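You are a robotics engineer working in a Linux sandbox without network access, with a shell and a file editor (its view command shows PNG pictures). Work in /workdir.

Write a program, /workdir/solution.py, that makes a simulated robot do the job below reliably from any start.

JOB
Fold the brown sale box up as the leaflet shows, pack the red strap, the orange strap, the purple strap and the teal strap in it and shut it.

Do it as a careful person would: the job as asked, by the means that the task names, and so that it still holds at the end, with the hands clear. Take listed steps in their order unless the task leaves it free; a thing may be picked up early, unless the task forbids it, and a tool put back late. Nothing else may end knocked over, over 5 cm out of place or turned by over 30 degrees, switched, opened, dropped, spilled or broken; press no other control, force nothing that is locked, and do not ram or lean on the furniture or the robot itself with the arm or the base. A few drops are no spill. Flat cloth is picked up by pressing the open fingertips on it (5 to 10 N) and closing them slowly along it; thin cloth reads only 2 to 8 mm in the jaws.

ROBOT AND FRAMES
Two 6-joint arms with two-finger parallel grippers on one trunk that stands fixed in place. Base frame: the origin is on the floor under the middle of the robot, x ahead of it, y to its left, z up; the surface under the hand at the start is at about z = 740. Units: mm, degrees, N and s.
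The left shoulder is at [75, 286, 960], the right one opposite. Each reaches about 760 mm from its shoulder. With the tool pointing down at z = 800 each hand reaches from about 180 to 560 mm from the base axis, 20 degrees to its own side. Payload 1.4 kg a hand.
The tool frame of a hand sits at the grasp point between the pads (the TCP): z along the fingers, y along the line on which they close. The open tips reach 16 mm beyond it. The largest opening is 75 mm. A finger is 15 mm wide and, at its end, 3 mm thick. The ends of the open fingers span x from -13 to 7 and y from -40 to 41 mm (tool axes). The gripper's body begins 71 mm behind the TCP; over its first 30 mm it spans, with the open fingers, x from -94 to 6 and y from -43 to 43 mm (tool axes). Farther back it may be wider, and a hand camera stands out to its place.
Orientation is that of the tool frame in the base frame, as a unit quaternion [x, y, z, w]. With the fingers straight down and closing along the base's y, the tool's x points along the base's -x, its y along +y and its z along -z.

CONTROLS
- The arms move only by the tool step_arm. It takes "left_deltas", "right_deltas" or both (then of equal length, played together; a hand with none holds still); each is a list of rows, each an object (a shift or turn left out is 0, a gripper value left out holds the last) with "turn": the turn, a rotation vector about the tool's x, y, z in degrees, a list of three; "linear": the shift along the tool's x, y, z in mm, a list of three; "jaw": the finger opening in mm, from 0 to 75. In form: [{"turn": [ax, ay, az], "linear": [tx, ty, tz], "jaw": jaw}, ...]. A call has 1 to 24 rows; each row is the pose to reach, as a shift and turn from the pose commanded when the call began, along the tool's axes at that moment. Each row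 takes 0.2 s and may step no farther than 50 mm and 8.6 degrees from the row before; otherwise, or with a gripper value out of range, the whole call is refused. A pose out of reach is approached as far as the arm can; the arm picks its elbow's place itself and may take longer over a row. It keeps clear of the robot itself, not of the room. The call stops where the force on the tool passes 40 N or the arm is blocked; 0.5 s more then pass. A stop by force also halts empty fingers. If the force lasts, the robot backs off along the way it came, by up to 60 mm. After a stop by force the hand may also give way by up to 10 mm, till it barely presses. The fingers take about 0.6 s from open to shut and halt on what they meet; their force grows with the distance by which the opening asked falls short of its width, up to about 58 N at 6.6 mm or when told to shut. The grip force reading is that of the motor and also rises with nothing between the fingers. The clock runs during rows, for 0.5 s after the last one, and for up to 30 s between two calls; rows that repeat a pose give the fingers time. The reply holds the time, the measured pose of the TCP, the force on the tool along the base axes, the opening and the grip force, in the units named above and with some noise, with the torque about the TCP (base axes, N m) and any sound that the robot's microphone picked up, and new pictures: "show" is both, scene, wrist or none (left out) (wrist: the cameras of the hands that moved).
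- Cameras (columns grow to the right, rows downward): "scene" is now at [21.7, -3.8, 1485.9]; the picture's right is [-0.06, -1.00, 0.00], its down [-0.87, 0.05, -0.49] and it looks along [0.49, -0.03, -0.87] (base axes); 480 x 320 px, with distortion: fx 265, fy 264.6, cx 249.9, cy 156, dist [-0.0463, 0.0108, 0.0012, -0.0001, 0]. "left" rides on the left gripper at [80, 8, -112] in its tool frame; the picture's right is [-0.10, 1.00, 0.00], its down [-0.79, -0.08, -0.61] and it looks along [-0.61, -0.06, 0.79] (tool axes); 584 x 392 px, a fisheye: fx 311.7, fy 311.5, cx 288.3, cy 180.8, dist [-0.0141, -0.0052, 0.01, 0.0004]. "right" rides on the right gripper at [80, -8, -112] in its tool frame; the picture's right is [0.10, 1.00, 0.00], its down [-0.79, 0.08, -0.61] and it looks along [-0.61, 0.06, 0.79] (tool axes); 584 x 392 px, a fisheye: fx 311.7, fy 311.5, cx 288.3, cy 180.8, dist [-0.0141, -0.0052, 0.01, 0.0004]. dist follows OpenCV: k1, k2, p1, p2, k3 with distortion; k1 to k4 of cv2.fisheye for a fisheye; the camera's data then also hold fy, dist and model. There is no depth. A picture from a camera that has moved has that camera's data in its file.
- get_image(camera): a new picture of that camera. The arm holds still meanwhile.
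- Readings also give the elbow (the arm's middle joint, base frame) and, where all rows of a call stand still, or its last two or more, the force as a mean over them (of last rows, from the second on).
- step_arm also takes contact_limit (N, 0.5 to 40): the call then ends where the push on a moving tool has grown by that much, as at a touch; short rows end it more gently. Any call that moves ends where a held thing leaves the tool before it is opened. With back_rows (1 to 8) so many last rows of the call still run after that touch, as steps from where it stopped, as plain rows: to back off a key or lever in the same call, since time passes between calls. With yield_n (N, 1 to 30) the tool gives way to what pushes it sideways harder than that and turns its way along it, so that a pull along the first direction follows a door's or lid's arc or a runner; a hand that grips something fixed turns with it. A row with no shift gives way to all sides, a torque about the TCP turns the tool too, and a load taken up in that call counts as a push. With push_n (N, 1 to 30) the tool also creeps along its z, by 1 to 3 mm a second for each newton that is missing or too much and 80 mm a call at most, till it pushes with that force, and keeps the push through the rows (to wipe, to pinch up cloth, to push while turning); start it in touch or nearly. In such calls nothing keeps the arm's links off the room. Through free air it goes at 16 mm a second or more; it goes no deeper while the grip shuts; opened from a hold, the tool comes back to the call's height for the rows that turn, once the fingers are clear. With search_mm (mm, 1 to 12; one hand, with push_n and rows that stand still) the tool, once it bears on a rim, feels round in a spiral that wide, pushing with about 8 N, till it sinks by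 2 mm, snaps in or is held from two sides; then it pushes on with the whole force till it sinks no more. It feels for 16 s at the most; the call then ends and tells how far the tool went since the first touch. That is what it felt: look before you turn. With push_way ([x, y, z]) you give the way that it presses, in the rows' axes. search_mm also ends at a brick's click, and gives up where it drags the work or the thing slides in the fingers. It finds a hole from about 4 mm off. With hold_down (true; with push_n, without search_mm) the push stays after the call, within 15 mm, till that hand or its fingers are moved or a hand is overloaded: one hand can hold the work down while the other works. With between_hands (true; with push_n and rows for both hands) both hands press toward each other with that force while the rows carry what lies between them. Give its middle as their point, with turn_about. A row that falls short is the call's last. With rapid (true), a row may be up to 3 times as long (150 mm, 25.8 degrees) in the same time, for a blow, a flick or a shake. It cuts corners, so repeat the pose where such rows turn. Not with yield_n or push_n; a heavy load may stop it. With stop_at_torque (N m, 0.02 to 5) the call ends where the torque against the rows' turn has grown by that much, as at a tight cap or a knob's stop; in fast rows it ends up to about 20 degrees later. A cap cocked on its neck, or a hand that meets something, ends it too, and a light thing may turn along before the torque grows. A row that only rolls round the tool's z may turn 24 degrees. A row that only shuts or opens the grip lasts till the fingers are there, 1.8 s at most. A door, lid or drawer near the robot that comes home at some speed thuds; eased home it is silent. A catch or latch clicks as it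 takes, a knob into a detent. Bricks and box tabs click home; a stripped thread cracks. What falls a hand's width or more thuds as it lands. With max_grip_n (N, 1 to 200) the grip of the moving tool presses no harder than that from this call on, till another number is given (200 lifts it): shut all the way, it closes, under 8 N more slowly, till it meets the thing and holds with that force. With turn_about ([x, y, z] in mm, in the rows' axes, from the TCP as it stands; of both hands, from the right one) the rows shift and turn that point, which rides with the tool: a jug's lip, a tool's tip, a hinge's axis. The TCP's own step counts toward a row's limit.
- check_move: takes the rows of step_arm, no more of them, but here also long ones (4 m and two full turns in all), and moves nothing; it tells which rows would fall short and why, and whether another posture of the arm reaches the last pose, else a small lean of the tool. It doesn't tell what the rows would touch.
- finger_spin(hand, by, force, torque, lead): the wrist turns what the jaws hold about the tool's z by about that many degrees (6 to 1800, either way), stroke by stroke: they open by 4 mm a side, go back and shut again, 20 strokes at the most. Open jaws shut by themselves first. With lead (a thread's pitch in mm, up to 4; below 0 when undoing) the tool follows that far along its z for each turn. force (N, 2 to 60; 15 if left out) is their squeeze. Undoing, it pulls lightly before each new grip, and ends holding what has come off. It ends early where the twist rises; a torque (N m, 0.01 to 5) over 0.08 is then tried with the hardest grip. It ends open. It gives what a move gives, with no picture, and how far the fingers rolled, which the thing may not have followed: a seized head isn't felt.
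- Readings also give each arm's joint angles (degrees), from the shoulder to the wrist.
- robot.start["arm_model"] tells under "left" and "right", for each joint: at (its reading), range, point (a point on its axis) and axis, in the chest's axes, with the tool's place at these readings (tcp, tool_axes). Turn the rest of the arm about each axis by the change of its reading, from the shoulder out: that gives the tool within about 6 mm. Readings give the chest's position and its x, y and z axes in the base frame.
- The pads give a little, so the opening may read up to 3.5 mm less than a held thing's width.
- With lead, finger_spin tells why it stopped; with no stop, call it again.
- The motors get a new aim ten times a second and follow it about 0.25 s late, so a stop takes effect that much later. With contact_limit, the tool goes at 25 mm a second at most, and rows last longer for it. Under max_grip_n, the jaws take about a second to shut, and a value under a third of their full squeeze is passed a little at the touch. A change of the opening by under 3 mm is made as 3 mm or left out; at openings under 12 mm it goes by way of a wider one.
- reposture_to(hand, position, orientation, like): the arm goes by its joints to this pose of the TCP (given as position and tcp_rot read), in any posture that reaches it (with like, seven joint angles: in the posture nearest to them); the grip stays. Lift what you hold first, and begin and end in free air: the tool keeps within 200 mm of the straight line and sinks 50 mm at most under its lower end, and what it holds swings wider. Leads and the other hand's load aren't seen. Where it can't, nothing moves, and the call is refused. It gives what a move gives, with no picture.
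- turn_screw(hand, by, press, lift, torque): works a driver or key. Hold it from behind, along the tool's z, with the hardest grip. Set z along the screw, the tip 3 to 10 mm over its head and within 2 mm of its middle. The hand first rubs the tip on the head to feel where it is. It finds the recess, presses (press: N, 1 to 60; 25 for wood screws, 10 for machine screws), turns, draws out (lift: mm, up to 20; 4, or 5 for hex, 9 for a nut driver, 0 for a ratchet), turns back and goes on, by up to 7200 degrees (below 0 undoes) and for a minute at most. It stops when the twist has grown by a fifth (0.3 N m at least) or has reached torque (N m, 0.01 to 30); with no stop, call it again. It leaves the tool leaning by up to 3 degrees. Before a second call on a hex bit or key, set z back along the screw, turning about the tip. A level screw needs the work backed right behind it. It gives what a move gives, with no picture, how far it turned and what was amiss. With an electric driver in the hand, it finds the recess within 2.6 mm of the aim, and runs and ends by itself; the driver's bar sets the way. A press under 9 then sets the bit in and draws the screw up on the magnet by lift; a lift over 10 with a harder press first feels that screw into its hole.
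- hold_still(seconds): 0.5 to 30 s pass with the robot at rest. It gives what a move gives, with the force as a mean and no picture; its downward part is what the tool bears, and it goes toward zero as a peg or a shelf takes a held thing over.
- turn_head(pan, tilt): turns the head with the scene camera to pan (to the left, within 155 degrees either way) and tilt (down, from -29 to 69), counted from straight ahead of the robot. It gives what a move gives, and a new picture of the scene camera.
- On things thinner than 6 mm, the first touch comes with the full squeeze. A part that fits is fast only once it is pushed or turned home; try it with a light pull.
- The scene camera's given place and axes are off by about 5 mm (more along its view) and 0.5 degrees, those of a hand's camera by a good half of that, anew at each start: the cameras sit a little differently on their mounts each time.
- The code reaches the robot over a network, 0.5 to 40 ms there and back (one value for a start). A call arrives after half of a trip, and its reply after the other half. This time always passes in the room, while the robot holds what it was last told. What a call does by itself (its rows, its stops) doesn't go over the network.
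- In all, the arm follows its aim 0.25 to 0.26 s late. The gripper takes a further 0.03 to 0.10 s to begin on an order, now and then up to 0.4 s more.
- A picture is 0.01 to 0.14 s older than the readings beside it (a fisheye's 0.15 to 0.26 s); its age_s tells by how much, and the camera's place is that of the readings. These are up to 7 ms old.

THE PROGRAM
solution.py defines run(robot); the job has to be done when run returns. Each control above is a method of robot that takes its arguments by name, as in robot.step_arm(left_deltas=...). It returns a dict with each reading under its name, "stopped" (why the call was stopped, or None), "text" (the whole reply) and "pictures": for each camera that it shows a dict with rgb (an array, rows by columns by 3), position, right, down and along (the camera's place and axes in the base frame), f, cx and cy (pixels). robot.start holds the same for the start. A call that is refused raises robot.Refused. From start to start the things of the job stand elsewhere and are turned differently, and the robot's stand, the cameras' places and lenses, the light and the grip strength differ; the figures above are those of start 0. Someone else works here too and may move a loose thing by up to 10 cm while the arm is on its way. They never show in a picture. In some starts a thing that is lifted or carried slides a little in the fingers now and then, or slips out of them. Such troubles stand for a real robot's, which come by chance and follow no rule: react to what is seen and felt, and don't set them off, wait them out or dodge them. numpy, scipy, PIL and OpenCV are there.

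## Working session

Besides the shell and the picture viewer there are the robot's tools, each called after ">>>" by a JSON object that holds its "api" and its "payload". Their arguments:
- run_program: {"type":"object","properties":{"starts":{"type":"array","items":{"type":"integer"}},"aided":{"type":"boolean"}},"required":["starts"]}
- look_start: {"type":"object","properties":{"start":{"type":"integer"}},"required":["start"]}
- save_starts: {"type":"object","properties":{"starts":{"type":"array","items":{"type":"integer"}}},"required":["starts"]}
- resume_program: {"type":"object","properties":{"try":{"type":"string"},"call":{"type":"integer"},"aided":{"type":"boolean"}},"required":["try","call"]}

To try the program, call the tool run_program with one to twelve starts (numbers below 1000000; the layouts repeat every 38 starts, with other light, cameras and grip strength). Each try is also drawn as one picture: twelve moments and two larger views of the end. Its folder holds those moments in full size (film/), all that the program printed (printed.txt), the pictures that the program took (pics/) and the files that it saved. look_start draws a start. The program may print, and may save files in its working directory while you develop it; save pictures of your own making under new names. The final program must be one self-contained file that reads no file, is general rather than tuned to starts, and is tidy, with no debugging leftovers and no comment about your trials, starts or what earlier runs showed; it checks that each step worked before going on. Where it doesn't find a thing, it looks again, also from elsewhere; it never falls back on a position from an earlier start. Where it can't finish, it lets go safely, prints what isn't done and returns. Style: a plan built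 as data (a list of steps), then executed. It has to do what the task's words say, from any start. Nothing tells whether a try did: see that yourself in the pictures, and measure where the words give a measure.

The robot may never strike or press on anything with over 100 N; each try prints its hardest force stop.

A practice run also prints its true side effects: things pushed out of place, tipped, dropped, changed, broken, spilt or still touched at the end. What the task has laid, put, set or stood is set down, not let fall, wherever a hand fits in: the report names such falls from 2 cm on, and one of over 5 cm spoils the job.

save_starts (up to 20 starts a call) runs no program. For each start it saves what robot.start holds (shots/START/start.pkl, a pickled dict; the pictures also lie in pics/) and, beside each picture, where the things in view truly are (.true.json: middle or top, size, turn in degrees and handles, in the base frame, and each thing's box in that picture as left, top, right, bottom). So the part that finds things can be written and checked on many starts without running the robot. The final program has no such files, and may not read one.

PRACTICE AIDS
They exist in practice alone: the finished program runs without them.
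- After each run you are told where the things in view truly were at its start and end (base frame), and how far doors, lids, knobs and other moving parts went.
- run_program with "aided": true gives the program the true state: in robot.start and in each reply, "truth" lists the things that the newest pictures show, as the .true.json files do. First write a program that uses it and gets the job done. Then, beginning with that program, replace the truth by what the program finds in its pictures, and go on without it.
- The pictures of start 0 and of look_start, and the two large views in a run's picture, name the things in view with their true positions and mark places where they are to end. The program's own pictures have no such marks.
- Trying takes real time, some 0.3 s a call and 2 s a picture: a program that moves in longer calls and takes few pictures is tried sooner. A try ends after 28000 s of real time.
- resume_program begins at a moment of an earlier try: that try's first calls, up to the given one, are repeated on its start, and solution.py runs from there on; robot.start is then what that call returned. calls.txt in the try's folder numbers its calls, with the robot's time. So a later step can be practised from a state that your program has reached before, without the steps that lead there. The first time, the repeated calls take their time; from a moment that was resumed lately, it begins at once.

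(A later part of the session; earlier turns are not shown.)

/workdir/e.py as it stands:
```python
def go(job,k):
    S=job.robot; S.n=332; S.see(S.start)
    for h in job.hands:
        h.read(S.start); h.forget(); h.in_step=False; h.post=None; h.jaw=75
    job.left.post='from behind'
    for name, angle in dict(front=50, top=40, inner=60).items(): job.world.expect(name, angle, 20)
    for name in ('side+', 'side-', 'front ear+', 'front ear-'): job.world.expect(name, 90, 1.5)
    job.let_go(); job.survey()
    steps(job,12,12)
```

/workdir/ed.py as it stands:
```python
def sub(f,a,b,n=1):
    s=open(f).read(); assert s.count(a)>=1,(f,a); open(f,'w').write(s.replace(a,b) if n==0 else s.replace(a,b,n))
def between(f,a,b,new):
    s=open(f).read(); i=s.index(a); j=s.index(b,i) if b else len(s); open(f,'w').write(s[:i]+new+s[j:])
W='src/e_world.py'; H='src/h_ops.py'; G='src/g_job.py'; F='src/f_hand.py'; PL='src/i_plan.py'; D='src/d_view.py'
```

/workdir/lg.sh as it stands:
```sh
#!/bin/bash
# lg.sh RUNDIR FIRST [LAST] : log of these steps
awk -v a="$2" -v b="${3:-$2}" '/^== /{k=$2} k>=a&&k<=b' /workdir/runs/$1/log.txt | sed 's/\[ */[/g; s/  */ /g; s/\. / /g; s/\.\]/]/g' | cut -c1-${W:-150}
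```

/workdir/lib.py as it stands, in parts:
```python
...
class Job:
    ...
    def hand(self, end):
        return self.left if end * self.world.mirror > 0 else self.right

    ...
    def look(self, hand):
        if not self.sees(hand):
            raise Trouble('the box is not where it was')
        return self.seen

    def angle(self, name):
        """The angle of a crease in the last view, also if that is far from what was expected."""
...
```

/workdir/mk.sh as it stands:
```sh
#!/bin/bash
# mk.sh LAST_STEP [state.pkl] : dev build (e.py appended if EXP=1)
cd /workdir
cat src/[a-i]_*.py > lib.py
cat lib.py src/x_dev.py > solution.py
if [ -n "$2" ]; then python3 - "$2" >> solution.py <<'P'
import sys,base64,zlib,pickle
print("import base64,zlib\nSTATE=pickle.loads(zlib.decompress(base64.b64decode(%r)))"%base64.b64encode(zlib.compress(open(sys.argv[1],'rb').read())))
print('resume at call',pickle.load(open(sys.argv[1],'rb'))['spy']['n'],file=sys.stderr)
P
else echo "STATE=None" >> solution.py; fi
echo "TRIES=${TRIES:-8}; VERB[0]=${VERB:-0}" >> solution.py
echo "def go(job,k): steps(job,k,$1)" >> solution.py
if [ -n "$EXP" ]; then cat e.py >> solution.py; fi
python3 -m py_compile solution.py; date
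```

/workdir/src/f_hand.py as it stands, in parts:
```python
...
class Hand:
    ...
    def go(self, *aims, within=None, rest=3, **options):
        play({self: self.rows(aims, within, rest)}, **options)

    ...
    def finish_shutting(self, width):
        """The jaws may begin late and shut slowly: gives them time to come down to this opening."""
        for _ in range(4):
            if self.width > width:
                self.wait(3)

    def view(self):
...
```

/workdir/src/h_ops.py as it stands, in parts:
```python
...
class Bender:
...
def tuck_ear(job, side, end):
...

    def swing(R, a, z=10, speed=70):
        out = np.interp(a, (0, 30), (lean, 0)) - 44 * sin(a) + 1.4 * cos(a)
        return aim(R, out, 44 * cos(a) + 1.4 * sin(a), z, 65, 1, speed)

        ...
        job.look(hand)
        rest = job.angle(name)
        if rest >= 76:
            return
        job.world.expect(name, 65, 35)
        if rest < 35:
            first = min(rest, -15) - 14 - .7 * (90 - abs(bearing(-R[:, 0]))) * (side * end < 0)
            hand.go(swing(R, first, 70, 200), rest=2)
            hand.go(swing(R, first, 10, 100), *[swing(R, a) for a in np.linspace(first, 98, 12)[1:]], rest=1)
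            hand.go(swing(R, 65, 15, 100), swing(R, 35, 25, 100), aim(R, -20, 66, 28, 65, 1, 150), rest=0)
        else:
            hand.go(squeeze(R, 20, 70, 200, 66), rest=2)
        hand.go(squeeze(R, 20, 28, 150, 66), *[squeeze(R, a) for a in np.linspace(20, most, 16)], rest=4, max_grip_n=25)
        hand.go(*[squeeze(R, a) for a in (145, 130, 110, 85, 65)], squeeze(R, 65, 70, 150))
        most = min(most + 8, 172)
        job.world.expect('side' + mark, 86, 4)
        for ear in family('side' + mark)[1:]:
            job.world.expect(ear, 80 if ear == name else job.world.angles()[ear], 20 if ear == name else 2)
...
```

```bash
cd /workdir && W=200 ./lg.sh 125_start27 7 7;  W=200 ./lg.sh 125_start19 7 7; W=200 ./lg.sh 126_start31 7 7
```

```text
== 7 turn the near back ear in | call 173 t341 
 chk left hand would fall short: row 6 (row 6: joint 6 at its end (1 is at the shoulder); short by 44.0 mm and 0.0 degrees; another posture of the arm reaches the last pose)
 chk left hand would fall short: row 6 (row 6: joint 6 at its end (1 is at the shoulder); short by 35.0 mm and 1.0 degrees; another posture of the arm reaches the last pose)
 v32 l 0.96 box [397.6 -118.3 2.7] err [-1.4 -0.3 -0.3] | off: T 19(2) I 0(20)
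 183 l d[-36.4 28.1 -1.9] F[-6 11 8] w65 g3 box+7-4-3° BE- 10
 184 l d[-4.9 0.6 -0.3] F[-1 -1 -2] w65 g0 box+8-4-3° BE- 2
 185 l d[-0 0.7 -1.3] F[-2 2 1] w17 g1 box+8-4-3° BE- 14
 186 l d[-0.7 1.1 -1.8] F[-0 -1 -2] w57 g0 box+8-4-3° BE- 2
 v33 l 0.94/0.95 box [407.6 -120.2 -0.3] err [0.6 1.8 -0.3] S- 86(87) BE- ?(2) | off: T 19(2) I 0(20)
 v34 l 0.95/0.97 box [407.6 -120.2 -0.3] err [0.6 1.8 -0.3] BE- 0(2) | off: T 19(2) I 0(20)
 189 l d[-34.9 35.5 -2.4] F[-8 12 9] w66 g3 box+8-7-4° BE- 4
 190 l d[-4.2 3.3 -2 ] F[-2 -1 -1] w65 g0 box+10-8-4° BE- 2
 191 l d[3.9 -0.9 -0.9] F[2 -1 -0] w12 g19 box+11-8-5° BE- 12
 192 l d[-0.4 1.2 -1 ] F[-1 -1 -2] w56 g0 box+11-8-5° BE- 2
 v35 l 0.95/0.94 box [417.4 -127.9 -5.1] err [-0.6 2.1 -0.1] S- 83(85) BE- ?(2) | off: T 19(2) I 0(20)
 v36 l 0.96/0.97 box [417.4 -128 -5.1] err [-0.6 2 -0.1] BE- 0(2) | off: T 19(2) I 0(20)
 195 l d[-32.3 31.5 -2 ] F[-4 12 10] w65 g3 box+9-8-4° BE- 6
 196 l d[-2.6 1.4 -0.7] F[4 -1 -3] w64 g0 box+9-8-4° BE- 2
 197 l d[3.6 0.5 -1.5] F[1 -2 1] w12 g18 box+10-8-4° S- 85 BE- 12
 198 l d[-1.1 1.3 -3.1] F[-0 -1 -2] w57 g0 box+10-8-4° BE- 2
 v37 l 0.93/0.96 box [426.6 -135.6 -9.5] err [-1.4 2.4 -0.5] S- 83(85) BE- ?(2) | off: T 19(2) I 0(20)
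 v38 l 0.96/0.98 box [426.7 -135.6 -9.5] err [-1.3 2.4 -0.5] BE- 1(2) | off: T 19(2) I 0(20)
 201 l d[-29.1 28.7 -1.7] F[-8 8 7] w66 g3 box+9-8-5° BE- 7
 202 l d[-3.3 2.3 -0.9] F[6 -2 -4] w65 g0 box+10-8-5° BE- 2
 203 l d[5.4 -0.3 -1.8] F[2 0 -0] w12 g18 box+10-8-6° BE- 11
 204 l d[-1.2 0.5 -3 ] F[0 -1 -2] w57 g0 box+12-8-6° S- 83 BE- 2
Trouble in "turn the near back ear in": the back ear- does not stay in
 v39 s 0.99/0.99 box [439.4 -143.6 -15.8] err [0.4 1.4 0.2] S- 86(83) BE- ?(2) | off: T 19(2) I 0(20)
 v40 r 0.87/0.87 box [438.4 -143.9 -15.9] err [-0.6 1.1 0.1] BE- ?(2) | off: T 19(2) I 0(20)
 v41 l 0.92/0.92 box [439.7 -144.8 -16.8] err [0.7 0.2 -0.8] BE- ?(2) | off: T 19(2) I 0(20)
 v42 r 0.90/0.90 box [390.6 -114.5 -4.3] err [-1.4 -2.5 -0.3] BE- ?(2) | off: T 19(2) I 0(20)
 v43 l 0.94/0.94 box [390.4 -111.7 -4.3] err [-1.6 0.3 -0.3] BE- ?(2) | off: T 19(2) I 0(20)
 v44 r 0.91/0.91 box [389.2 -111.8 -4 ] err [-2.8 0.2 -0 ] BE- ?(2) | off: T 19(2) I 0(20)
 v45 l 0.90/0.90 box [390.3 -110.8 -4 ] err [-1.7 1.2 -0 ] BE- ?(2) | off: T 19(2) I 0(20)
 v46 r 0.89/0.89 box [396.7 -121.7 -0.3] err [-2.3 1.3 -0.3] BE- ?(2) | off: T 19(2) I 0(20)
 v47 l 0.91/0.91 box [396.4 -122.4 -0.4] err [-2.6 0.6 -0.4] BE- ?(2) | off: T 19(2) I 0(20)
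 v48 r 0.91/0.91 box [397.4 -124.4 -0.3] err [-1.6 -1.4 -0.3] BE- ?(2) | off: T 19(2) I 0(20)
 242 r d[1.6 -2.3 0.2] F[2 -0 16] w74 g0 
 chk left hand would fall short: row 6, 7 (row 6: joint 6 at its end (1 is at the shoulder); short by 55.0 mm and 0.0 degrees; another posture of the arm reaches the last pose)
 chk left hand would fall short: row 6 (row 6: joint 6 at its end (1 is at the shoulder); short by 24.0 mm and 0.0 degrees; another posture of the arm reaches the last pose)
 v49 l 0.90/0.90 box [397.4 -124.6 -0.2] err [-1.6 -1.6 -0.2] BE- ?(2) | off: T 19(2) I 0(20)
 v50 l 0.90/0.95 box [397.4 -124.5 -0.2] err [-1.6 -1.5 -0.2] BE- 1(2) | off: T 19(2) I 0(20)
 250 l d[-5.4 6 -0.9] F[-2 3 2] w65 g0 S- 85 BE- 87 BE+ 106
 251 l d[-0.6 1.4 -2.2] F[3 -3 -2] w65 g0 BE- 42 BE+ 87
 252 l d[-4 10.8 -4.4] F[-3 5 2] w19 g9 S- 95 BE- 172
 253 l d[-1.8 1.9 -1.3] F[-1 0 -2] w56 g0 S- 85 BE- 92
 v51 l 0.89/0.90 box [400.4 -122.2 -0.3] err [1.4 0.8 -0.3] S- 85(85) BE- 92(92) | off: T 19(2) I 0(20)
== 7 turn the near back ear in | call 194 t358 
 chk left hand would fall short: row 6 (row 6: joint 6 at its end (1 is at the shoulder); short by 45.0 mm and 0.0 degrees; another posture of the arm reaches the last pose)
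 chk left hand would fall short: row 6 (row 6: joint 6 at its end (1 is at the shoulder); short by 35.0 mm and 1.0 degrees; another posture of the arm reaches the last pose)
 v30 l 0.97 box [393 -132.6 -1 ] err [-0 -1.6 0 ] | off: T 21(3) I 0(20)
 204 l d[-33.1 26.5 -2.7] F[-4 8 7] w66 g2 box+9-9-3° BE- 8
 205 l d[-4.6 1.5 -0.9] F[6 -3 -4] w65 g0 box+10-9-4° BE- 2
 206 l d[-0.4 0.4 -0.8] F[-1 2 0] w17 g1 box+10-9-4° BE- 11
 207 l d[-1.6 0.6 -0.6] F[-0 -0 -2] w57 g0 box+10-9-4° BE- 2
 v31 l 0.93/0.96 box [404.9 -139.6 -4.7] err [1.9 0.4 0.3] S- 83(87) BE- ?(2) | off: T 21(3) I 0(20)
 v32 l 0.95/0.97 box [404.9 -139.7 -4.7] err [1.9 0.3 0.3] BE- 1(2) | off: T 21(3) I 0(20)
 210 l d[-16.7 10.2 0.2] F[-4 4 3] w65 g0 BE- 75
 211 l d[-3.6 0.7 -0.9] F[4 -1 -2] w65 g0 BE- 40
 212 l d[-0.2 6.5 -6.4] F[1 -1 -0] w18 g21 box+2-3-1° BE- 172 S- 93
 213 l d[-0.4 0.1 0.4] F[1 -2 -2] w58 g0 box+3-2-1° BE- 94 S- 84
 v33 l 0.97/0.97 box [407.2 -141.3 -6.4] err [1.2 0.7 -0.4] S- 83(84) BE- 93(94) | off: T 21(3) I 0(20)
== 7 turn the near back ear in | call 200 t381 
 chk left hand would fall short: row 6 (row 6: joint 6 at its end (1 is at the shoulder); short by 23.0 mm and 1.0 degrees; another posture of the arm reaches the last pose)
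 v33 l 0.96 box [394.7 -128.6 1.6] err [-0.3 -1.6 0.6] | off: T 22(3) I 0(21)
 208 l d[-18.6 12 1 ] F[-5 4 4] w65 g1 box+2-3+0° BE- 70
 209 l d[-1.2 2.5 -1.8] F[4 -2 -3] w65 g0 box+2-3+0° BE- 38
 210 l d[-3.2 5.8 -5.2] F[-2 3 4] w19 g16 box+3-3+0° S- 94 BE- 172
 211 l d[-0 1.4 -1.1] F[-0 -1 -2] w57 g0 box+4-3+0° S- 86 BE- 94
 v34 l 0.95/0.98 box [400.2 -128.7 0.6] err [1.2 1.3 -0.4] S- 86(86) BE- 93(94) | off: T 22(3) I 0(21)
```

```bash
cd /workdir && cat > p.py <<'EOF'
from ed import *
sub(H,"def swing(R, a, z=10, speed=70):","def swing(R, a, z=13, speed=70):")
sub(H,'''    for _ in range(4):
        job.look(hand)
        rest = job.angle(name)
        if rest >= 76:''','''    for low in (13, 17, 21, 21):
        job.look(hand)
        rest = job.angle(name)
        if rest >= 76:''')
sub(H,'''            hand.go(swing(R, first, 10, 100), *[swing(R, a) for a in np.linspace(first, 98, 12)[1:]], rest=1)
            hand.go(swing(R, 65, 15, 100), swing(R, 35, 25, 100)''','''            hand.go(swing(R, first, low, 100), *[swing(R, a, low) for a in np.linspace(first, 98, 12)[1:]], rest=1)
            hand.go(swing(R, 65, low + 4, 100), swing(R, 35, 25, 100)''')
EOF
python3 p.py; ./mk.sh 21
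```

```text
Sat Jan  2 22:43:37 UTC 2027
```

>>> {"api": "run_program", "payload": {"starts": [33,37,1,11,17,20,21,23], "aided": true}}

```text
start 33: the program ran to its end; ended at 147 s after 147 calls; force stops 0; side effects: none; picture: runs/135_start33/film.png
truly, at the start (base frame, mm): brown sale box middle [490.0, 85.0, 741.0], turned 17.0 degrees; red strap middle [565.0, 443.0, 750.0], turned 90.0 degrees; brown sale box inside top [490.0, 87.0, 743.0], turned 17.0 degrees; orange strap middle [291.0, 370.0, 750.0], turned -16.0 degrees; purple strap middle [403.0, -241.0, 750.0], turned -143.0 degrees; teal strap middle [601.0, -218.0, 750.0], turned -158.0 degrees; brown sale box left lid wing middle [333.0, 267.0, 741.0], turned to 0.0 degrees (shut 90.0, open 0.0); brown sale box left back ear middle [356.0, 159.0, 741.0], turned to 0.0 degrees (shut 90.0, open 0.0); brown sale box lid middle [426.0, 293.0, 741.0], turned to 0.0 degrees (shut 90.0, open 0.0); brown sale box back wall middle [457.0, 191.0, 741.0], turned to -0.0 degrees (shut 90.0, open 0.0); brown sale box left front ear middle [422.0, -54.0, 741.0], turned to -0.0 degrees (shut 90.0, open 0.0); brown sale box left side middle [389.0, 54.0, 741.0], turned to 0.0 degrees (shut 90.0, open 0.0); brown sale box lid flap middle [395.0, 389.0, 741.0], turned to 0.0 degrees (shut 90.0, open 0.0); brown sale box right lid wing middle [516.0, 324.0, 741.0], turned to 0.0 degrees (shut 90.0, open 0.0); brown sale box right back ear middle [558.0, 222.0, 741.0], turned to 0.0 degrees (shut 90.0, open 0.0); brown sale box front wall middle [523.0, -21.0, 741.0], turned to -0.0 degrees (shut 90.0, open 0.0)
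truly, at the end (base frame, mm): brown sale box middle [490.0, 85.0, 741.0], turned 17.0 degrees; red strap middle [565.0, 443.0, 750.0], turned 90.0 degrees; brown sale box inside top [490.0, 87.0, 743.0], turned 17.0 degrees; orange strap middle [291.0, 370.0, 750.0], turned -16.0 degrees; purple strap middle [403.0, -241.0, 750.0], turned -143.0 degrees; teal strap middle [601.0, -218.0, 750.0], turned -158.0 degrees; brown sale box lid flap middle [395.0, 389.0, 741.0], turned to 0.0 degrees (shut 90.0, open 0.0); brown sale box left lid wing middle [333.0, 267.0, 741.0], turned to 0.0 degrees (shut 90.0, open 0.0); brown sale box lid middle [426.0, 293.0, 741.0], turned to 0.0 degrees (shut 90.0, open 0.0); brown sale box left back ear middle [356.0, 159.0, 741.0], turned to 0.0 degrees (shut 90.0, open 0.0); brown sale box right lid wing middle [516.0, 324.0, 741.0], turned to 0.0 degrees (shut 90.0, open 0.0); brown sale box back wall middle [457.0, 191.0, 741.0], turned to -0.0 degrees (shut 90.0, open 0.0); brown sale box right back ear middle [558.0, 222.0, 741.0], turned to 0.0 degrees (shut 90.0, open 0.0); blue cable middle [369.0, -505.0, 743.0]; brown sale box left side middle [389.0, 54.0, 741.0], turned to 0.0 degrees (shut 90.0, open 0.0); blue plug middle [464.0, -482.0, 747.0], turned -90.0 degrees
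truly, parts that move: brown sale box left lid wing turns from 90 (shut) to 0 (open) degrees: 0 at the start, 0 to 0 on the way, 0 at the end; brown sale box left back ear turns from 90 (shut) to 0 (open) degrees: 0 at the start, 0 to 0 on the way, 0 at the end; brown sale box lid turns from 90 (shut) to 0 (open) degrees: 0 at the start, 0 to 0 on the way, 0 at the end; brown sale box back wall turns from 90 (shut) to 0 (open) degrees: -0 at the start, -0 to -0 on the way, -0 at the end; brown sale box left front ear turns from 90 (shut) to 0 (open) degrees: -0 at the start, -0 to -0 on the way, -0 at the end; brown sale box left side turns from 90 (shut) to 0 (open) degrees: 0 at the start, 0 to 0 on the way, 0 at the end; brown sale box lid flap turns from 90 (shut) to 0 (open) degrees: 0 at the start, 0 to 0 on the way, 0 at the end; brown sale box right lid wing turns from 90 (shut) to 0 (open) degrees: 0 at the start, 0 to 0 on the way, 0 at the end
Trouble in "move the straps out of the way": left hand out of reach, approached as far as the arm can: row 2 (row 2: the arm would meet the robot's body; short by 9.0 mm and 0.0 degrees)
Trouble in "move the straps out of the way": left hand out of reach, approached as far as the arm can: row 2 (row 2: the arm would meet the robot's body; short by 11.0 mm and 0.0 degrees)
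Trouble in "move the straps out of the way": left hand out of reach, approached as far as the arm can: row 2 (row 2: the arm would meet the robot's body; short by 9.0 mm and 0.0 degrees)
Trouble in "move the straps out of the way": left hand out of reach, approached as far as the arm can: row 2 (row 2: the arm would meet the robot's body; short by 9.0 mm and 0.0 degrees)
Trouble in "move the straps out of the way": left hand out of reach, approached as far as the arm can: row 2 (row 2: the arm would meet the robot's body; short by 9.0 mm and 0.0 degrees)
Trouble in "move the straps out of the way": left hand out of reach, approached as far as the arm can: row 2 (row 2: the arm would meet the robot's body; short by 10.0 mm and 0.0 degrees)
Trouble in "move the straps out of the way": left hand out of reach, approached as far as the arm can: row 2 (row 2: the arm would meet the robot's body; short by 6.0 mm and 0.0 degrees)
Trouble in "move the straps out of the way": left hand out of reach, approached as far as the arm can: row 2 (row 2: the arm would meet the robot's body; short by 7.0 mm and 0.0 degrees)
FAILED 1 move the straps out of the way

start 37: the program ran to its end; ended at 1023 s after 563 calls; force stops 0; side effects: none; picture: runs/135_start37/film.png
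truly, at the start (base frame, mm): brown sale box middle [364.0, -117.0, 741.0], turned 6.0 degrees; red strap middle [320.0, 326.0, 750.0], turned -91.0 degrees; brown sale box inside top [364.0, -115.0, 743.0], turned 6.0 degrees; orange strap middle [523.0, 296.0, 750.0], turned -63.0 degrees; purple strap middle [385.0, -386.0, 750.0], turned 156.0 degrees; teal strap middle [530.0, -378.0, 750.0], turned 23.0 degrees; brown sale box inner wall middle [382.0, -283.0, 741.0], turned to -0.0 degrees (shut 90.0, open 0.0); brown sale box wall top middle [379.0, -255.0, 741.0], turned to -0.0 degrees (shut 90.0, open 0.0); brown sale box front wall middle [376.0, -228.0, 741.0], turned to -0.0 degrees (shut 90.0, open 0.0); brown sale box left front ear middle [271.0, -240.0, 741.0], turned to -0.0 degrees (shut 90.0, open 0.0); brown sale box right front ear middle [482.0, -218.0, 741.0], turned to -0.0 degrees (shut 90.0, open 0.0); brown sale box left lid wing middle [246.0, 92.0, 741.0], turned to 0.0 degrees (shut 90.0, open 0.0); brown sale box left back ear middle [247.0, -18.0, 741.0], turned to 0.0 degrees (shut 90.0, open 0.0); brown sale box lid middle [341.0, 99.0, 741.0], turned to 0.0 degrees (shut 90.0, open 0.0); brown sale box back wall middle [353.0, -6.0, 741.0], turned to -0.0 degrees (shut 90.0, open 0.0); brown sale box lid flap middle [331.0, 200.0, 741.0], turned to 0.0 degrees (shut 90.0, open 0.0)
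truly, at the end (base frame, mm): brown sale box middle [402.0, -134.0, 741.0], turned -4.0 degrees; red strap middle [431.0, -105.0, 753.0], turned -145.0 degrees; brown sale box inside top [402.0, -132.0, 743.0], turned -4.0 degrees; orange strap middle [371.0, -102.0, 753.0], turned -111.0 degrees; purple strap middle [427.0, -163.0, 753.0], turned -147.0 degrees; teal strap middle [364.0, -164.0, 753.0], turned 75.0 degrees; brown sale box left front ear middle [344.0, -214.0, 766.0], turned to 89.6 degrees (shut 90.0, open 0.0); brown sale box wall top middle [397.0, -217.0, 790.0], turned to 90.6 degrees (shut 90.0, open 0.0); brown sale box front wall middle [396.0, -220.0, 766.0], turned to 89.4 degrees (shut 90.0, open 0.0); brown sale box inner wall middle [397.0, -213.0, 766.0], turned to 88.6 degrees (shut 90.0, open 0.0); brown sale box left side middle [320.0, -129.0, 766.0], turned to 89.8 degrees (shut 90.0, open 0.0); brown sale box left lid wing middle [324.0, -127.0, 768.0], turned to 87.8 degrees (shut 90.0, open 0.0); brown sale box lid middle [402.0, -129.0, 787.0], turned to 92.0 degrees (shut 90.0, open 0.0); brown sale box left back ear middle [352.0, -51.0, 766.0], turned to 97.4 degrees (shut 90.0, open 0.0); brown sale box right lid wing middle [477.0, -136.0, 768.0], turned to 95.2 degrees (shut 90.0, open 0.0); brown sale box right side middle [483.0, -139.0, 766.0], turned to 89.5 degrees (shut 90.0, open 0.0)
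truly, parts that move: brown sale box inner wall turns from 90 (shut) to 0 (open) degrees: -0 at the start, -0 to 105.7 on the way, 88.6 at the end; brown sale box wall top turns from 90 (shut) to 0 (open) degrees: -0 at the start, -0 to 97.4 on the way, 90.6 at the end; brown sale box front wall turns from 90 (shut) to 0 (open) degrees: -0 at the start, -0.1 to 90.6 on the way, 89.4 at the end; brown sale box left front ear turns from 90 (shut) to 0 (open) degrees: -0 at the start, -31.2 to 165.2 on the way, 89.6 at the end; brown sale box right front ear turns from 90 (shut) to 0 (open) degrees: -0 at the start, -27.9 to 161.7 on the way, 89.6 at the end; brown sale box left lid wing turns from 90 (shut) to 0 (open) degrees: 0 at the start, 0 to 101.6 on the way, 87.8 at the end; brown sale box left back ear turns from 90 (shut) to 0 (open) degrees: 0 at the start, -31.6 to 170.8 on the way, 97.4 at the end; brown sale box lid turns from 90 (shut) to 0 (open) degrees: 0 at the start, -5.4 to 92 on the way, 92 at the end

start 1: the program ran to its end; ended at 1086 s after 561 calls; force stops 0; side effects: none; picture: runs/135_start1/film.png
truly, at the start (base frame, mm): brown sale box middle [390.0, -96.0, 741.0], turned 1.0 degrees; red strap middle [642.0, 340.0, 750.0], turned 92.0 degrees; brown sale box inside top [390.0, -94.0, 743.0], turned 1.0 degrees; orange strap middle [520.0, 357.0, 750.0], turned -107.0 degrees; purple strap middle [430.0, -369.0, 750.0], turned 40.0 degrees; teal strap middle [517.0, -411.0, 750.0], turned 61.0 degrees; brown sale box left lid wing middle [289.0, 122.0, 741.0], turned to 0.0 degrees (shut 90.0, open 0.0); brown sale box lid middle [385.0, 121.0, 741.0], turned to 0.0 degrees (shut 90.0, open 0.0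); brown sale box left back ear middle [282.0, 12.0, 741.0], turned to 0.0 degrees (shut 90.0, open 0.0); brown sale box back wall middle [387.0, 15.0, 741.0], turned to -0.0 degrees (shut 90.0, open 0.0); brown sale box left front ear middle [287.0, -211.0, 741.0], turned to -0.0 degrees (shut 90.0, open 0.0); brown sale box front wall middle [393.0, -207.0, 741.0], turned to -0.0 degrees (shut 90.0, open 0.0); brown sale box wall top middle [394.0, -235.0, 741.0], turned to -0.0 degrees (shut 90.0, open 0.0); brown sale box inner wall middle [395.0, -263.0, 741.0], turned to 0.0 degrees (shut 90.0, open 0.0); brown sale box lid flap middle [382.0, 222.0, 741.0], turned to 0.0 degrees (shut 90.0, open 0.0); brown sale box left side middle [284.0, -99.0, 741.0], turned to -0.0 degrees (shut 90.0, open 0.0)
truly, at the end (base frame, mm): brown sale box middle [403.0, -129.0, 741.0], turned -3.0 degrees; red strap middle [430.0, -101.0, 753.0], turned 37.0 degrees; brown sale box inside top [403.0, -127.0, 743.0], turned -3.0 degrees; orange strap middle [368.0, -97.0, 753.0], turned -167.0 degrees; purple strap middle [427.0, -162.0, 753.0], turned 95.0 degrees; teal strap middle [367.0, -160.0, 753.0], turned 119.0 degrees; brown sale box left front ear middle [346.0, -210.0, 766.0], turned to 89.6 degrees (shut 90.0, open 0.0); brown sale box wall top middle [398.0, -213.0, 790.0], turned to 90.9 degrees (shut 90.0, open 0.0); brown sale box front wall middle [398.0, -216.0, 766.0], turned to 89.4 degrees (shut 90.0, open 0.0); brown sale box inner wall middle [399.0, -209.0, 766.0], turned to 88.2 degrees (shut 90.0, open 0.0); brown sale box left side middle [321.0, -125.0, 766.0], turned to 89.6 degrees (shut 90.0, open 0.0); brown sale box left lid wing middle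 [325.0, -123.0, 768.0], turned to 87.8 degrees (shut 90.0, open 0.0); brown sale box lid middle [403.0, -124.0, 787.0], turned to 92.0 degrees (shut 90.0, open 0.0); brown sale box right lid wing middle [478.0, -131.0, 768.0], turned to 95.3 degrees (shut 90.0, open 0.0); brown sale box left back ear middle [352.0, -45.0, 766.0], turned to 92.9 degrees (shut 90.0, open 0.0); brown sale box right side middle [484.0, -133.0, 766.0], turned to 89.5 degrees (shut 90.0, open 0.0)
truly, parts that move: brown sale box left lid wing turns from 90 (shut) to 0 (open) degrees: 0 at the start, 0 to 100.6 on the way, 87.8 at the end; brown sale box lid turns from 90 (shut) to 0 (open) degrees: 0 at the start, -0.8 to 92 on the way, 92 at the end; brown sale box left back ear turns from 90 (shut) to 0 (open) degrees: 0 at the start, -34.8 to 172 on the way, 92.9 at the end; brown sale box back wall turns from 90 (shut) to 0 (open) degrees: -0 at the start, -0.1 to 38.6 on the way, 38 at the end; brown sale box left front ear turns from 90 (shut) to 0 (open) degrees: -0 at the start, -34.5 to 166.7 on the way, 89.6 at the end; brown sale box front wall turns from 90 (shut) to 0 (open) degrees: -0 at the start, -0.1 to 90.8 on the way, 89.4 at the end; brown sale box wall top turns from 90 (shut) to 0 (open) degrees: -0 at the start, -0 to 97.2 on the way, 90.9 at the end; brown sale box inner wall turns from 90 (shut) to 0 (open) degrees: 0 at the start, 0 to 106.5 on the way, 88.2 at the end

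start 11: the program ran to its end; ended at 1029 s after 537 calls; force stops 0; side effects: none; picture: runs/135_start11/film.png
truly, at the start (base frame, mm): brown sale box middle [486.0, -75.0, 741.0], turned 37.0 degrees; red strap middle [436.0, 296.0, 750.0], turned 56.0 degrees; brown sale box inside top [485.0, -74.0, 743.0], turned 37.0 degrees; orange strap middle [615.0, 188.0, 750.0], turned -107.0 degrees; purple strap middle [410.0, -418.0, 750.0], turned 24.0 degrees; teal strap middle [507.0, -389.0, 750.0], turned 2.0 degrees; brown sale box lid middle [356.0, 99.0, 741.0], turned to -0.0 degrees (shut 90.0, open 0.0); brown sale box left lid wing middle [277.0, 44.0, 741.0], turned to 0.0 degrees (shut 90.0, open 0.0); brown sale box lid flap middle [295.0, 180.0, 741.0], turned to 0.0 degrees (shut 90.0, open 0.0); brown sale box back wall middle [419.0, 14.0, 741.0], turned to -0.0 degrees (shut 90.0, open 0.0); brown sale box left back ear middle [335.0, -50.0, 741.0], turned to 0.0 degrees (shut 90.0, open 0.0); brown sale box left side middle [401.0, -139.0, 741.0], turned to 0.0 degrees (shut 90.0, open 0.0); brown sale box right lid wing middle [431.0, 159.0, 741.0], turned to 0.0 degrees (shut 90.0, open 0.0); brown sale box left front ear middle [468.0, -229.0, 741.0], turned to -0.0 degrees (shut 90.0, open 0.0); brown sale box right back ear middle [505.0, 77.0, 741.0], turned to 0.0 degrees (shut 90.0, open 0.0); brown sale box front wall middle [552.0, -164.0, 741.0], turned to -0.0 degrees (shut 90.0, open 0.0)
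truly, at the end (base frame, mm): brown sale box middle [428.0, -123.0, 741.0], turned -1.0 degrees; red strap middle [454.0, -91.0, 753.0], turned 9.0 degrees; brown sale box inside top [428.0, -121.0, 743.0], turned -1.0 degrees; orange strap middle [398.0, -92.0, 753.0], turned -143.0 degrees; purple strap middle [454.0, -158.0, 753.0], turned 88.0 degrees; teal strap middle [394.0, -152.0, 753.0], turned 58.0 degrees; brown sale box left front ear middle [374.0, -205.0, 766.0], turned to 89.6 degrees (shut 90.0, open 0.0); brown sale box wall top middle [426.0, -207.0, 790.0], turned to 90.7 degrees (shut 90.0, open 0.0); brown sale box front wall middle [426.0, -210.0, 766.0], turned to 89.4 degrees (shut 90.0, open 0.0); brown sale box inner wall middle [426.0, -203.0, 766.0], turned to 88.5 degrees (shut 90.0, open 0.0); brown sale box left side middle [346.0, -121.0, 766.0], turned to 89.6 degrees (shut 90.0, open 0.0); brown sale box left lid wing middle [350.0, -119.0, 768.0], turned to 87.8 degrees (shut 90.0, open 0.0); brown sale box lid middle [428.0, -118.0, 787.0], turned to 92.0 degrees (shut 90.0, open 0.0); brown sale box left back ear middle [376.0, -40.0, 766.0], turned to 94.0 degrees (shut 90.0, open 0.0); brown sale box right lid wing middle [503.0, -123.0, 768.0], turned to 96.4 degrees (shut 90.0, open 0.0); brown sale box right side middle [510.0, -125.0, 766.0], turned to 89.5 degrees (shut 90.0, open 0.0)
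truly, parts that move: brown sale box lid turns from 90 (shut) to 0 (open) degrees: -0 at the start, -0.7 to 92 on the way, 92 at the end; brown sale box left lid wing turns from 90 (shut) to 0 (open) degrees: 0 at the start, 0 to 89.5 on the way, 87.8 at the end; brown sale box lid flap turns from 90 (shut) to 0 (open) degrees: 0 at the start, 0 to 172 on the way, 95.4 at the end; brown sale box back wall turns from 90 (shut) to 0 (open) degrees: -0 at the start, -0.1 to 38.2 on the way, 38.1 at the end; brown sale box left back ear turns from 90 (shut) to 0 (open) degrees: 0 at the start, -32.1 to 172 on the way, 94 at the end; brown sale box left side turns from 90 (shut) to 0 (open) degrees: 0 at the start, 0 to 150.3 on the way, 89.6 at the end; brown sale box right lid wing turns from 90 (shut) to 0 (open) degrees: 0 at the start, 0 to 172 on the way, 96.4 at the end; brown sale box left front ear turns from 90 (shut) to 0 (open) degrees: -0 at the start, -31.8 to 165 on the way, 89.6 at the end

start 17: the program ran to its end; ended at 988 s after 502 calls; force stops 0; side effects: none; picture: runs/135_start17/film.png
truly, at the start (base frame, mm): brown sale box middle [501.0, 134.0, 741.0], turned -164.0 degrees; red strap middle [417.0, 419.0, 750.0], turned -169.0 degrees; brown sale box inside top [502.0, 132.0, 743.0], turned -164.0 degrees; orange strap middle [476.0, 519.0, 750.0], turned 162.0 degrees; purple strap middle [387.0, -116.0, 750.0], turned -96.0 degrees; teal strap middle [512.0, -293.0, 750.0], turned 137.0 degrees; brown sale box right front ear middle [369.0, 214.0, 741.0], turned to -0.0 degrees (shut 90.0, open 0.0); blue cable middle [420.0, -505.0, 743.0]; brown sale box right side middle [399.0, 105.0, 741.0], turned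 to 0.0 degrees (shut 90.0, open 0.0); brown sale box wall top middle [464.0, 268.0, 741.0], turned to -0.0 degrees (shut 90.0, open 0.0); brown sale box front wall middle [471.0, 241.0, 741.0], turned to -0.0 degrees (shut 90.0, open 0.0); brown sale box inner wall middle [456.0, 295.0, 741.0], turned to 0.0 degrees (shut 90.0, open 0.0); blue plug middle [515.0, -482.0, 747.0], turned -90.0 degrees; red cable middle [417.0, -594.0, 743.0]; blue plug middle [521.0, -527.0, 747.0], turned -90.0 degrees; brown sale box right back ear middle [429.0, -1.0, 741.0], turned to 0.0 degrees (shut 90.0, open 0.0)
truly, at the end (base frame, mm): brown sale box middle [400.0, 110.0, 741.0], turned -178.0 degrees; red strap middle [424.0, 143.0, 753.0], turned 126.0 degrees; brown sale box inside top [400.0, 108.0, 743.0], turned -178.0 degrees; orange strap middle [367.0, 139.0, 753.0], turned 94.0 degrees; purple strap middle [428.0, 78.0, 753.0], turned -74.0 degrees; teal strap middle [370.0, 76.0, 753.0], turned -177.0 degrees; brown sale box wall top middle [397.0, 193.0, 791.0], turned to 90.5 degrees (shut 90.0, open 0.0); brown sale box front wall middle [397.0, 197.0, 766.0], turned to 89.4 degrees (shut 90.0, open 0.0); brown sale box inner wall middle [397.0, 190.0, 766.0], turned to 88.6 degrees (shut 90.0, open 0.0); brown sale box lid flap middle [397.0, 183.0, 764.0], turned to 96.8 degrees (shut 90.0, open 0.0); brown sale box right side middle [318.0, 107.0, 766.0], turned to 89.5 degrees (shut 90.0, open 0.0); brown sale box right lid wing middle [322.0, 105.0, 768.0], turned to 87.8 degrees (shut 90.0, open 0.0); brown sale box lid middle [400.0, 105.0, 787.0], turned to 91.9 degrees (shut 90.0, open 0.0); blue cable middle [420.0, -505.0, 743.0]; brown sale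 box left lid wing middle [475.0, 111.0, 768.0], turned to 97.0 degrees (shut 90.0, open 0.0); blue plug middle [515.0, -482.0, 747.0], turned -90.0 degrees
truly, parts that move: brown sale box right front ear turns from 90 (shut) to 0 (open) degrees: -0 at the start, -32.5 to 165.4 on the way, 89.6 at the end; brown sale box right side turns from 90 (shut) to 0 (open) degrees: 0 at the start, 0 to 150.4 on the way, 89.5 at the end; brown sale box wall top turns from 90 (shut) to 0 (open) degrees: -0 at the start, -0 to 97.3 on the way, 90.5 at the end; brown sale box front wall turns from 90 (shut) to 0 (open) degrees: -0 at the start, -0.1 to 90.6 on the way, 89.4 at the end; brown sale box inner wall turns from 90 (shut) to 0 (open) degrees: 0 at the start, 0 to 107.5 on the way, 88.6 at the end; brown sale box right back ear turns from 90 (shut) to 0 (open) degrees: 0 at the start, -32.8 to 172 on the way, 92 at the end; brown sale box right lid wing turns from 90 (shut) to 0 (open) degrees: 0 at the start, 0 to 106 on the way, 87.8 at the end; brown sale box back wall turns from 90 (shut) to 0 (open) degrees: -0 at the start, -0.1 to 38.5 on the way, 37.2 at the end

start 20: the program ran to its end; ended at 1019 s after 540 calls; force stops 0; side effects: none; picture: runs/135_start20/film.png
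truly, at the start (base frame, mm): brown sale box middle [457.0, -46.0, 741.0], turned -20.0 degrees; red strap middle [448.0, 363.0, 750.0], turned 138.0 degrees; brown sale box inside top [458.0, -44.0, 743.0], turned -20.0 degrees; orange strap middle [757.0, 245.0, 750.0], turned -19.0 degrees; purple strap middle [382.0, -309.0, 750.0], turned -39.0 degrees; teal strap middle [638.0, -192.0, 750.0], turned -96.0 degrees; brown sale box left back ear middle [395.0, 94.0, 741.0], turned to 0.0 degrees (shut 90.0, open 0.0); brown sale box left side middle [357.0, -10.0, 741.0], turned to 0.0 degrees (shut 90.0, open 0.0); brown sale box left lid wing middle [441.0, 194.0, 741.0], turned to 0.0 degrees (shut 90.0, open 0.0); brown sale box back wall middle [495.0, 59.0, 741.0], turned to -0.0 degrees (shut 90.0, open 0.0); brown sale box lid middle [530.0, 159.0, 741.0], turned to 0.0 degrees (shut 90.0, open 0.0); blue cable middle [420.0, -555.0, 743.0]; brown sale box left front ear middle [320.0, -116.0, 741.0], turned to -0.0 degrees (shut 90.0, open 0.0); red cable middle [417.0, -644.0, 743.0]; brown sale box front wall middle [420.0, -151.0, 741.0], turned to -0.0 degrees (shut 90.0, open 0.0); brown sale box lid flap middle [565.0, 254.0, 741.0], turned to 0.0 degrees (shut 90.0, open 0.0)
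truly, at the end (base frame, mm): brown sale box middle [401.0, -95.0, 741.0], turned -1.0 degrees; red strap middle [429.0, -65.0, 753.0], turned 81.0 degrees; brown sale box inside top [401.0, -94.0, 743.0], turned -1.0 degrees; orange strap middle [369.0, -62.0, 753.0], turned -58.0 degrees; purple strap middle [429.0, -126.0, 753.0], turned 7.0 degrees; brown sale box left front ear middle [348.0, -178.0, 766.0], turned to 89.6 degrees (shut 90.0, open 0.0); brown sale box wall top middle [400.0, -179.0, 790.0], turned to 90.8 degrees (shut 90.0, open 0.0); brown sale box front wall middle [400.0, -182.0, 766.0], turned to 89.4 degrees (shut 90.0, open 0.0); brown sale box inner wall middle [400.0, -175.0, 766.0], turned to 88.4 degrees (shut 90.0, open 0.0); brown sale box left side middle [320.0, -94.0, 766.0], turned to 89.6 degrees (shut 90.0, open 0.0); brown sale box left lid wing middle [324.0, -92.0, 768.0], turned to 87.8 degrees (shut 90.0, open 0.0); brown sale box lid middle [401.0, -91.0, 787.0], turned to 92.1 degrees (shut 90.0, open 0.0); blue cable middle [420.0, -555.0, 743.0]; brown sale box right lid wing middle [477.0, -94.0, 768.0], turned to 95.0 degrees (shut 90.0, open 0.0); brown sale box left back ear middle [348.0, -13.0, 766.0], turned to 93.0 degrees (shut 90.0, open 0.0); brown sale box right side middle [483.0, -96.0, 766.0], turned to 89.5 degrees (shut 90.0, open 0.0)
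truly, parts that move: brown sale box left back ear turns from 90 (shut) to 0 (open) degrees: 0 at the start, -34.5 to 172 on the way, 93 at the end; brown sale box left side turns from 90 (shut) to 0 (open) degrees: 0 at the start, 0 to 151 on the way, 89.6 at the end; brown sale box left lid wing turns from 90 (shut) to 0 (open) degrees: 0 at the start, -6.4 to 107.1 on the way, 87.8 at the end; brown sale box back wall turns from 90 (shut) to 0 (open) degrees: -0 at the start, -0.2 to 38.3 on the way, 36.7 at the end; brown sale box lid turns from 90 (shut) to 0 (open) degrees: 0 at the start, -2.9 to 92.1 on the way, 92.1 at the end; brown sale box left front ear turns from 90 (shut) to 0 (open) degrees: -0 at the start, -34.2 to 166.2 on the way, 89.6 at the end; brown sale box front wall turns from 90 (shut) to 0 (open) degrees: -0 at the start, -0.1 to 90.6 on the way, 89.4 at the end; brown sale box lid flap turns from 90 (shut) to 0 (open) degrees: 0 at the start, 0 to 172 on the way, 97.5 at the end

start 21: the program ran to its end; ended at 1047 s after 551 calls; force stops 0; side effects: none; picture: runs/135_start21/film.png
truly, at the start (base frame, mm): brown sale box middle [485.0, -72.0, 741.0], turned 31.0 degrees; red strap middle [459.0, 422.0, 750.0], turned -65.0 degrees; brown sale box inside top [484.0, -71.0, 743.0], turned 31.0 degrees; orange strap middle [515.0, 270.0, 750.0], turned 42.0 degrees; purple strap middle [674.0, -304.0, 750.0], turned 94.0 degrees; teal strap middle [484.0, -355.0, 750.0], turned -177.0 degrees; brown sale box left side middle [394.0, -128.0, 741.0], turned to 0.0 degrees (shut 90.0, open 0.0); brown sale box left back ear middle [337.0, -33.0, 741.0], turned to 0.0 degrees (shut 90.0, open 0.0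); brown sale box left lid wing middle [288.0, 66.0, 741.0], turned to 0.0 degrees (shut 90.0, open 0.0); brown sale box lid middle [372.0, 113.0, 741.0], turned to 0.0 degrees (shut 90.0, open 0.0); brown sale box lid flap middle [319.0, 200.0, 741.0], turned to 0.0 degrees (shut 90.0, open 0.0); brown sale box back wall middle [427.0, 23.0, 741.0], turned to -0.0 degrees (shut 90.0, open 0.0); brown sale box left front ear middle [452.0, -224.0, 741.0], turned to -0.0 degrees (shut 90.0, open 0.0); brown sale box right lid wing middle [452.0, 166.0, 741.0], turned to 0.0 degrees (shut 90.0, open 0.0); brown sale box front wall middle [542.0, -168.0, 741.0], turned to -0.0 degrees (shut 90.0, open 0.0); brown sale box right back ear middle [518.0, 77.0, 741.0], turned to 0.0 degrees (shut 90.0, open 0.0)
truly, at the end (base frame, mm): brown sale box middle [394.0, -79.0, 741.0], turned 1.0 degrees; red strap middle [423.0, -49.0, 753.0], turned -128.0 degrees; brown sale box inside top [394.0, -78.0, 743.0], turned 1.0 degrees; orange strap middle [360.0, -47.0, 753.0], turned 2.0 degrees; brown sale box left front ear middle [342.0, -163.0, 766.0], turned to 89.6 degrees (shut 90.0, open 0.0); brown sale box wall top middle [394.0, -163.0, 790.0], turned to 91.2 degrees (shut 90.0, open 0.0); brown sale box front wall middle [395.0, -166.0, 766.0], turned to 89.4 degrees (shut 90.0, open 0.0); brown sale box inner wall middle [394.0, -159.0, 766.0], turned to 87.9 degrees (shut 90.0, open 0.0); brown sale box left side middle [312.0, -80.0, 766.0], turned to 89.6 degrees (shut 90.0, open 0.0); brown sale box left lid wing middle [316.0, -78.0, 768.0], turned to 87.8 degrees (shut 90.0, open 0.0); brown sale box lid middle [394.0, -75.0, 787.0], turned to 91.9 degrees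 (shut 90.0, open 0.0); blue cable middle [419.0, -555.0, 743.0]; brown sale box right lid wing middle [468.0, -76.0, 768.0], turned to 96.6 degrees (shut 90.0, open 0.0); brown sale box right side middle [475.0, -78.0, 766.0], turned to 89.6 degrees (shut 90.0, open 0.0); blue plug middle [514.0, -532.0, 747.0], turned -90.0 degrees; brown sale box left back ear middle [339.0, 2.0, 766.0], turned to 93.1 degrees (shut 90.0, open 0.0)
truly, parts that move: brown sale box left side turns from 90 (shut) to 0 (open) degrees: 0 at the start, 0 to 150.8 on the way, 89.6 at the end; brown sale box left back ear turns from 90 (shut) to 0 (open) degrees: 0 at the start, -34 to 172 on the way, 93.1 at the end; brown sale box left lid wing turns from 90 (shut) to 0 (open) degrees: 0 at the start, 0 to 108.2 on the way, 87.8 at the end; brown sale box lid turns from 90 (shut) to 0 (open) degrees: 0 at the start, -2 to 91.9 on the way, 91.9 at the end; brown sale box lid flap turns from 90 (shut) to 0 (open) degrees: 0 at the start, 0 to 172 on the way, 97.4 at the end; brown sale box back wall turns from 90 (shut) to 0 (open) degrees: -0 at the start, -0.1 to 38.4 on the way, 38.1 at the end; brown sale box left front ear turns from 90 (shut) to 0 (open) degrees: -0 at the start, -33.7 to 165.8 on the way, 89.6 at the end; brown sale box right lid wing turns from 90 (shut) to 0 (open) degrees: 0 at the start, 0 to 172 on the way, 96.6 at the end

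start 23: the program ran to its end; ended at 1097 s after 586 calls; force stops 0; side effects: none; picture: runs/135_start23/film.png
truly, at the start (base frame, mm): brown sale box middle [454.0, 123.0, 741.0], turned -37.0 degrees; red strap middle [352.0, 371.0, 750.0], turned 55.0 degrees; brown sale box inside top [455.0, 124.0, 743.0], turned -37.0 degrees; orange strap middle [461.0, 497.0, 750.0], turned -4.0 degrees; purple strap middle [516.0, -174.0, 750.0], turned 142.0 degrees; teal strap middle [620.0, -283.0, 750.0], turned -39.0 degrees; brown sale box left back ear middle [436.0, 275.0, 741.0], turned to 0.0 degrees (shut 90.0, open 0.0); brown sale box left side middle [369.0, 187.0, 741.0], turned to 0.0 degrees (shut 90.0, open 0.0); blue cable middle [420.0, -505.0, 743.0]; brown sale box left lid wing middle [509.0, 357.0, 741.0], turned to 0.0 degrees (shut 90.0, open 0.0); brown sale box back wall middle [521.0, 212.0, 741.0], turned to -0.0 degrees (shut 90.0, open 0.0); brown sale box left front ear middle [302.0, 96.0, 741.0], turned to -0.0 degrees (shut 90.0, open 0.0); red cable middle [417.0, -594.0, 743.0]; brown sale box lid middle [584.0, 297.0, 741.0], turned to 0.0 degrees (shut 90.0, open 0.0); blue plug middle [515.0, -482.0, 747.0], turned -90.0 degrees; blue plug middle [521.0, -527.0, 747.0], turned -90.0 degrees
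truly, at the end (base frame, mm): brown sale box middle [407.0, -41.0, 741.0], turned -1.0 degrees; red strap middle [432.0, -11.0, 753.0], turned -9.0 degrees; brown sale box inside top [407.0, -39.0, 743.0], turned -1.0 degrees; orange strap middle [374.0, -10.0, 753.0], turned -78.0 degrees; purple strap middle [437.0, -69.0, 753.0], turned 168.0 degrees; brown sale box left front ear middle [353.0, -123.0, 766.0], turned to 89.6 degrees (shut 90.0, open 0.0); brown sale box wall top middle [405.0, -124.0, 790.0], turned to 90.8 degrees (shut 90.0, open 0.0); brown sale box front wall middle [405.0, -127.0, 766.0], turned to 89.4 degrees (shut 90.0, open 0.0); blue cable middle [420.0, -505.0, 743.0]; brown sale box inner wall middle [405.0, -120.0, 766.0], turned to 88.4 degrees (shut 90.0, open 0.0); brown sale box left side middle [325.0, -39.0, 766.0], turned to 89.6 degrees (shut 90.0, open 0.0); brown sale box left lid wing middle [329.0, -37.0, 768.0], turned to 87.8 degrees (shut 90.0, open 0.0); brown sale box left back ear middle [354.0, 42.0, 766.0], turned to 94.2 degrees (shut 90.0, open 0.0); blue plug middle [515.0, -482.0, 747.0], turned -90.0 degrees; red cable middle [417.0, -594.0, 743.0]; brown sale box lid middle [407.0, -36.0, 787.0], turned to 92.0 degrees (shut 90.0, open 0.0)
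truly, parts that move: brown sale box left back ear turns from 90 (shut) to 0 (open) degrees: 0 at the start, -32.4 to 172 on the way, 94.2 at the end; brown sale box left side turns from 90 (shut) to 0 (open) degrees: 0 at the start, 0 to 150.3 on the way, 89.6 at the end; brown sale box left lid wing turns from 90 (shut) to 0 (open) degrees: 0 at the start, 0 to 104.7 on the way, 87.8 at the end; brown sale box back wall turns from 90 (shut) to 0 (open) degrees: -0 at the start, -0.1 to 38.5 on the way, 36.2 at the end; brown sale box left front ear turns from 90 (shut) to 0 (open) degrees: -0 at the start, -32.1 to 169.7 on the way, 89.6 at the end; brown sale box lid turns from 90 (shut) to 0 (open) degrees: 0 at the start, -0.7 to 92 on the way, 92 at the end; brown sale box front wall turns from 90 (shut) to 0 (open) degrees: -0 at the start, -0.1 to 91 on the way, 89.4 at the end; brown sale box right back ear turns from 90 (shut) to 0 (open) degrees: 0 at the start, -30 to 162.8 on the way, 87.3 at the end
```

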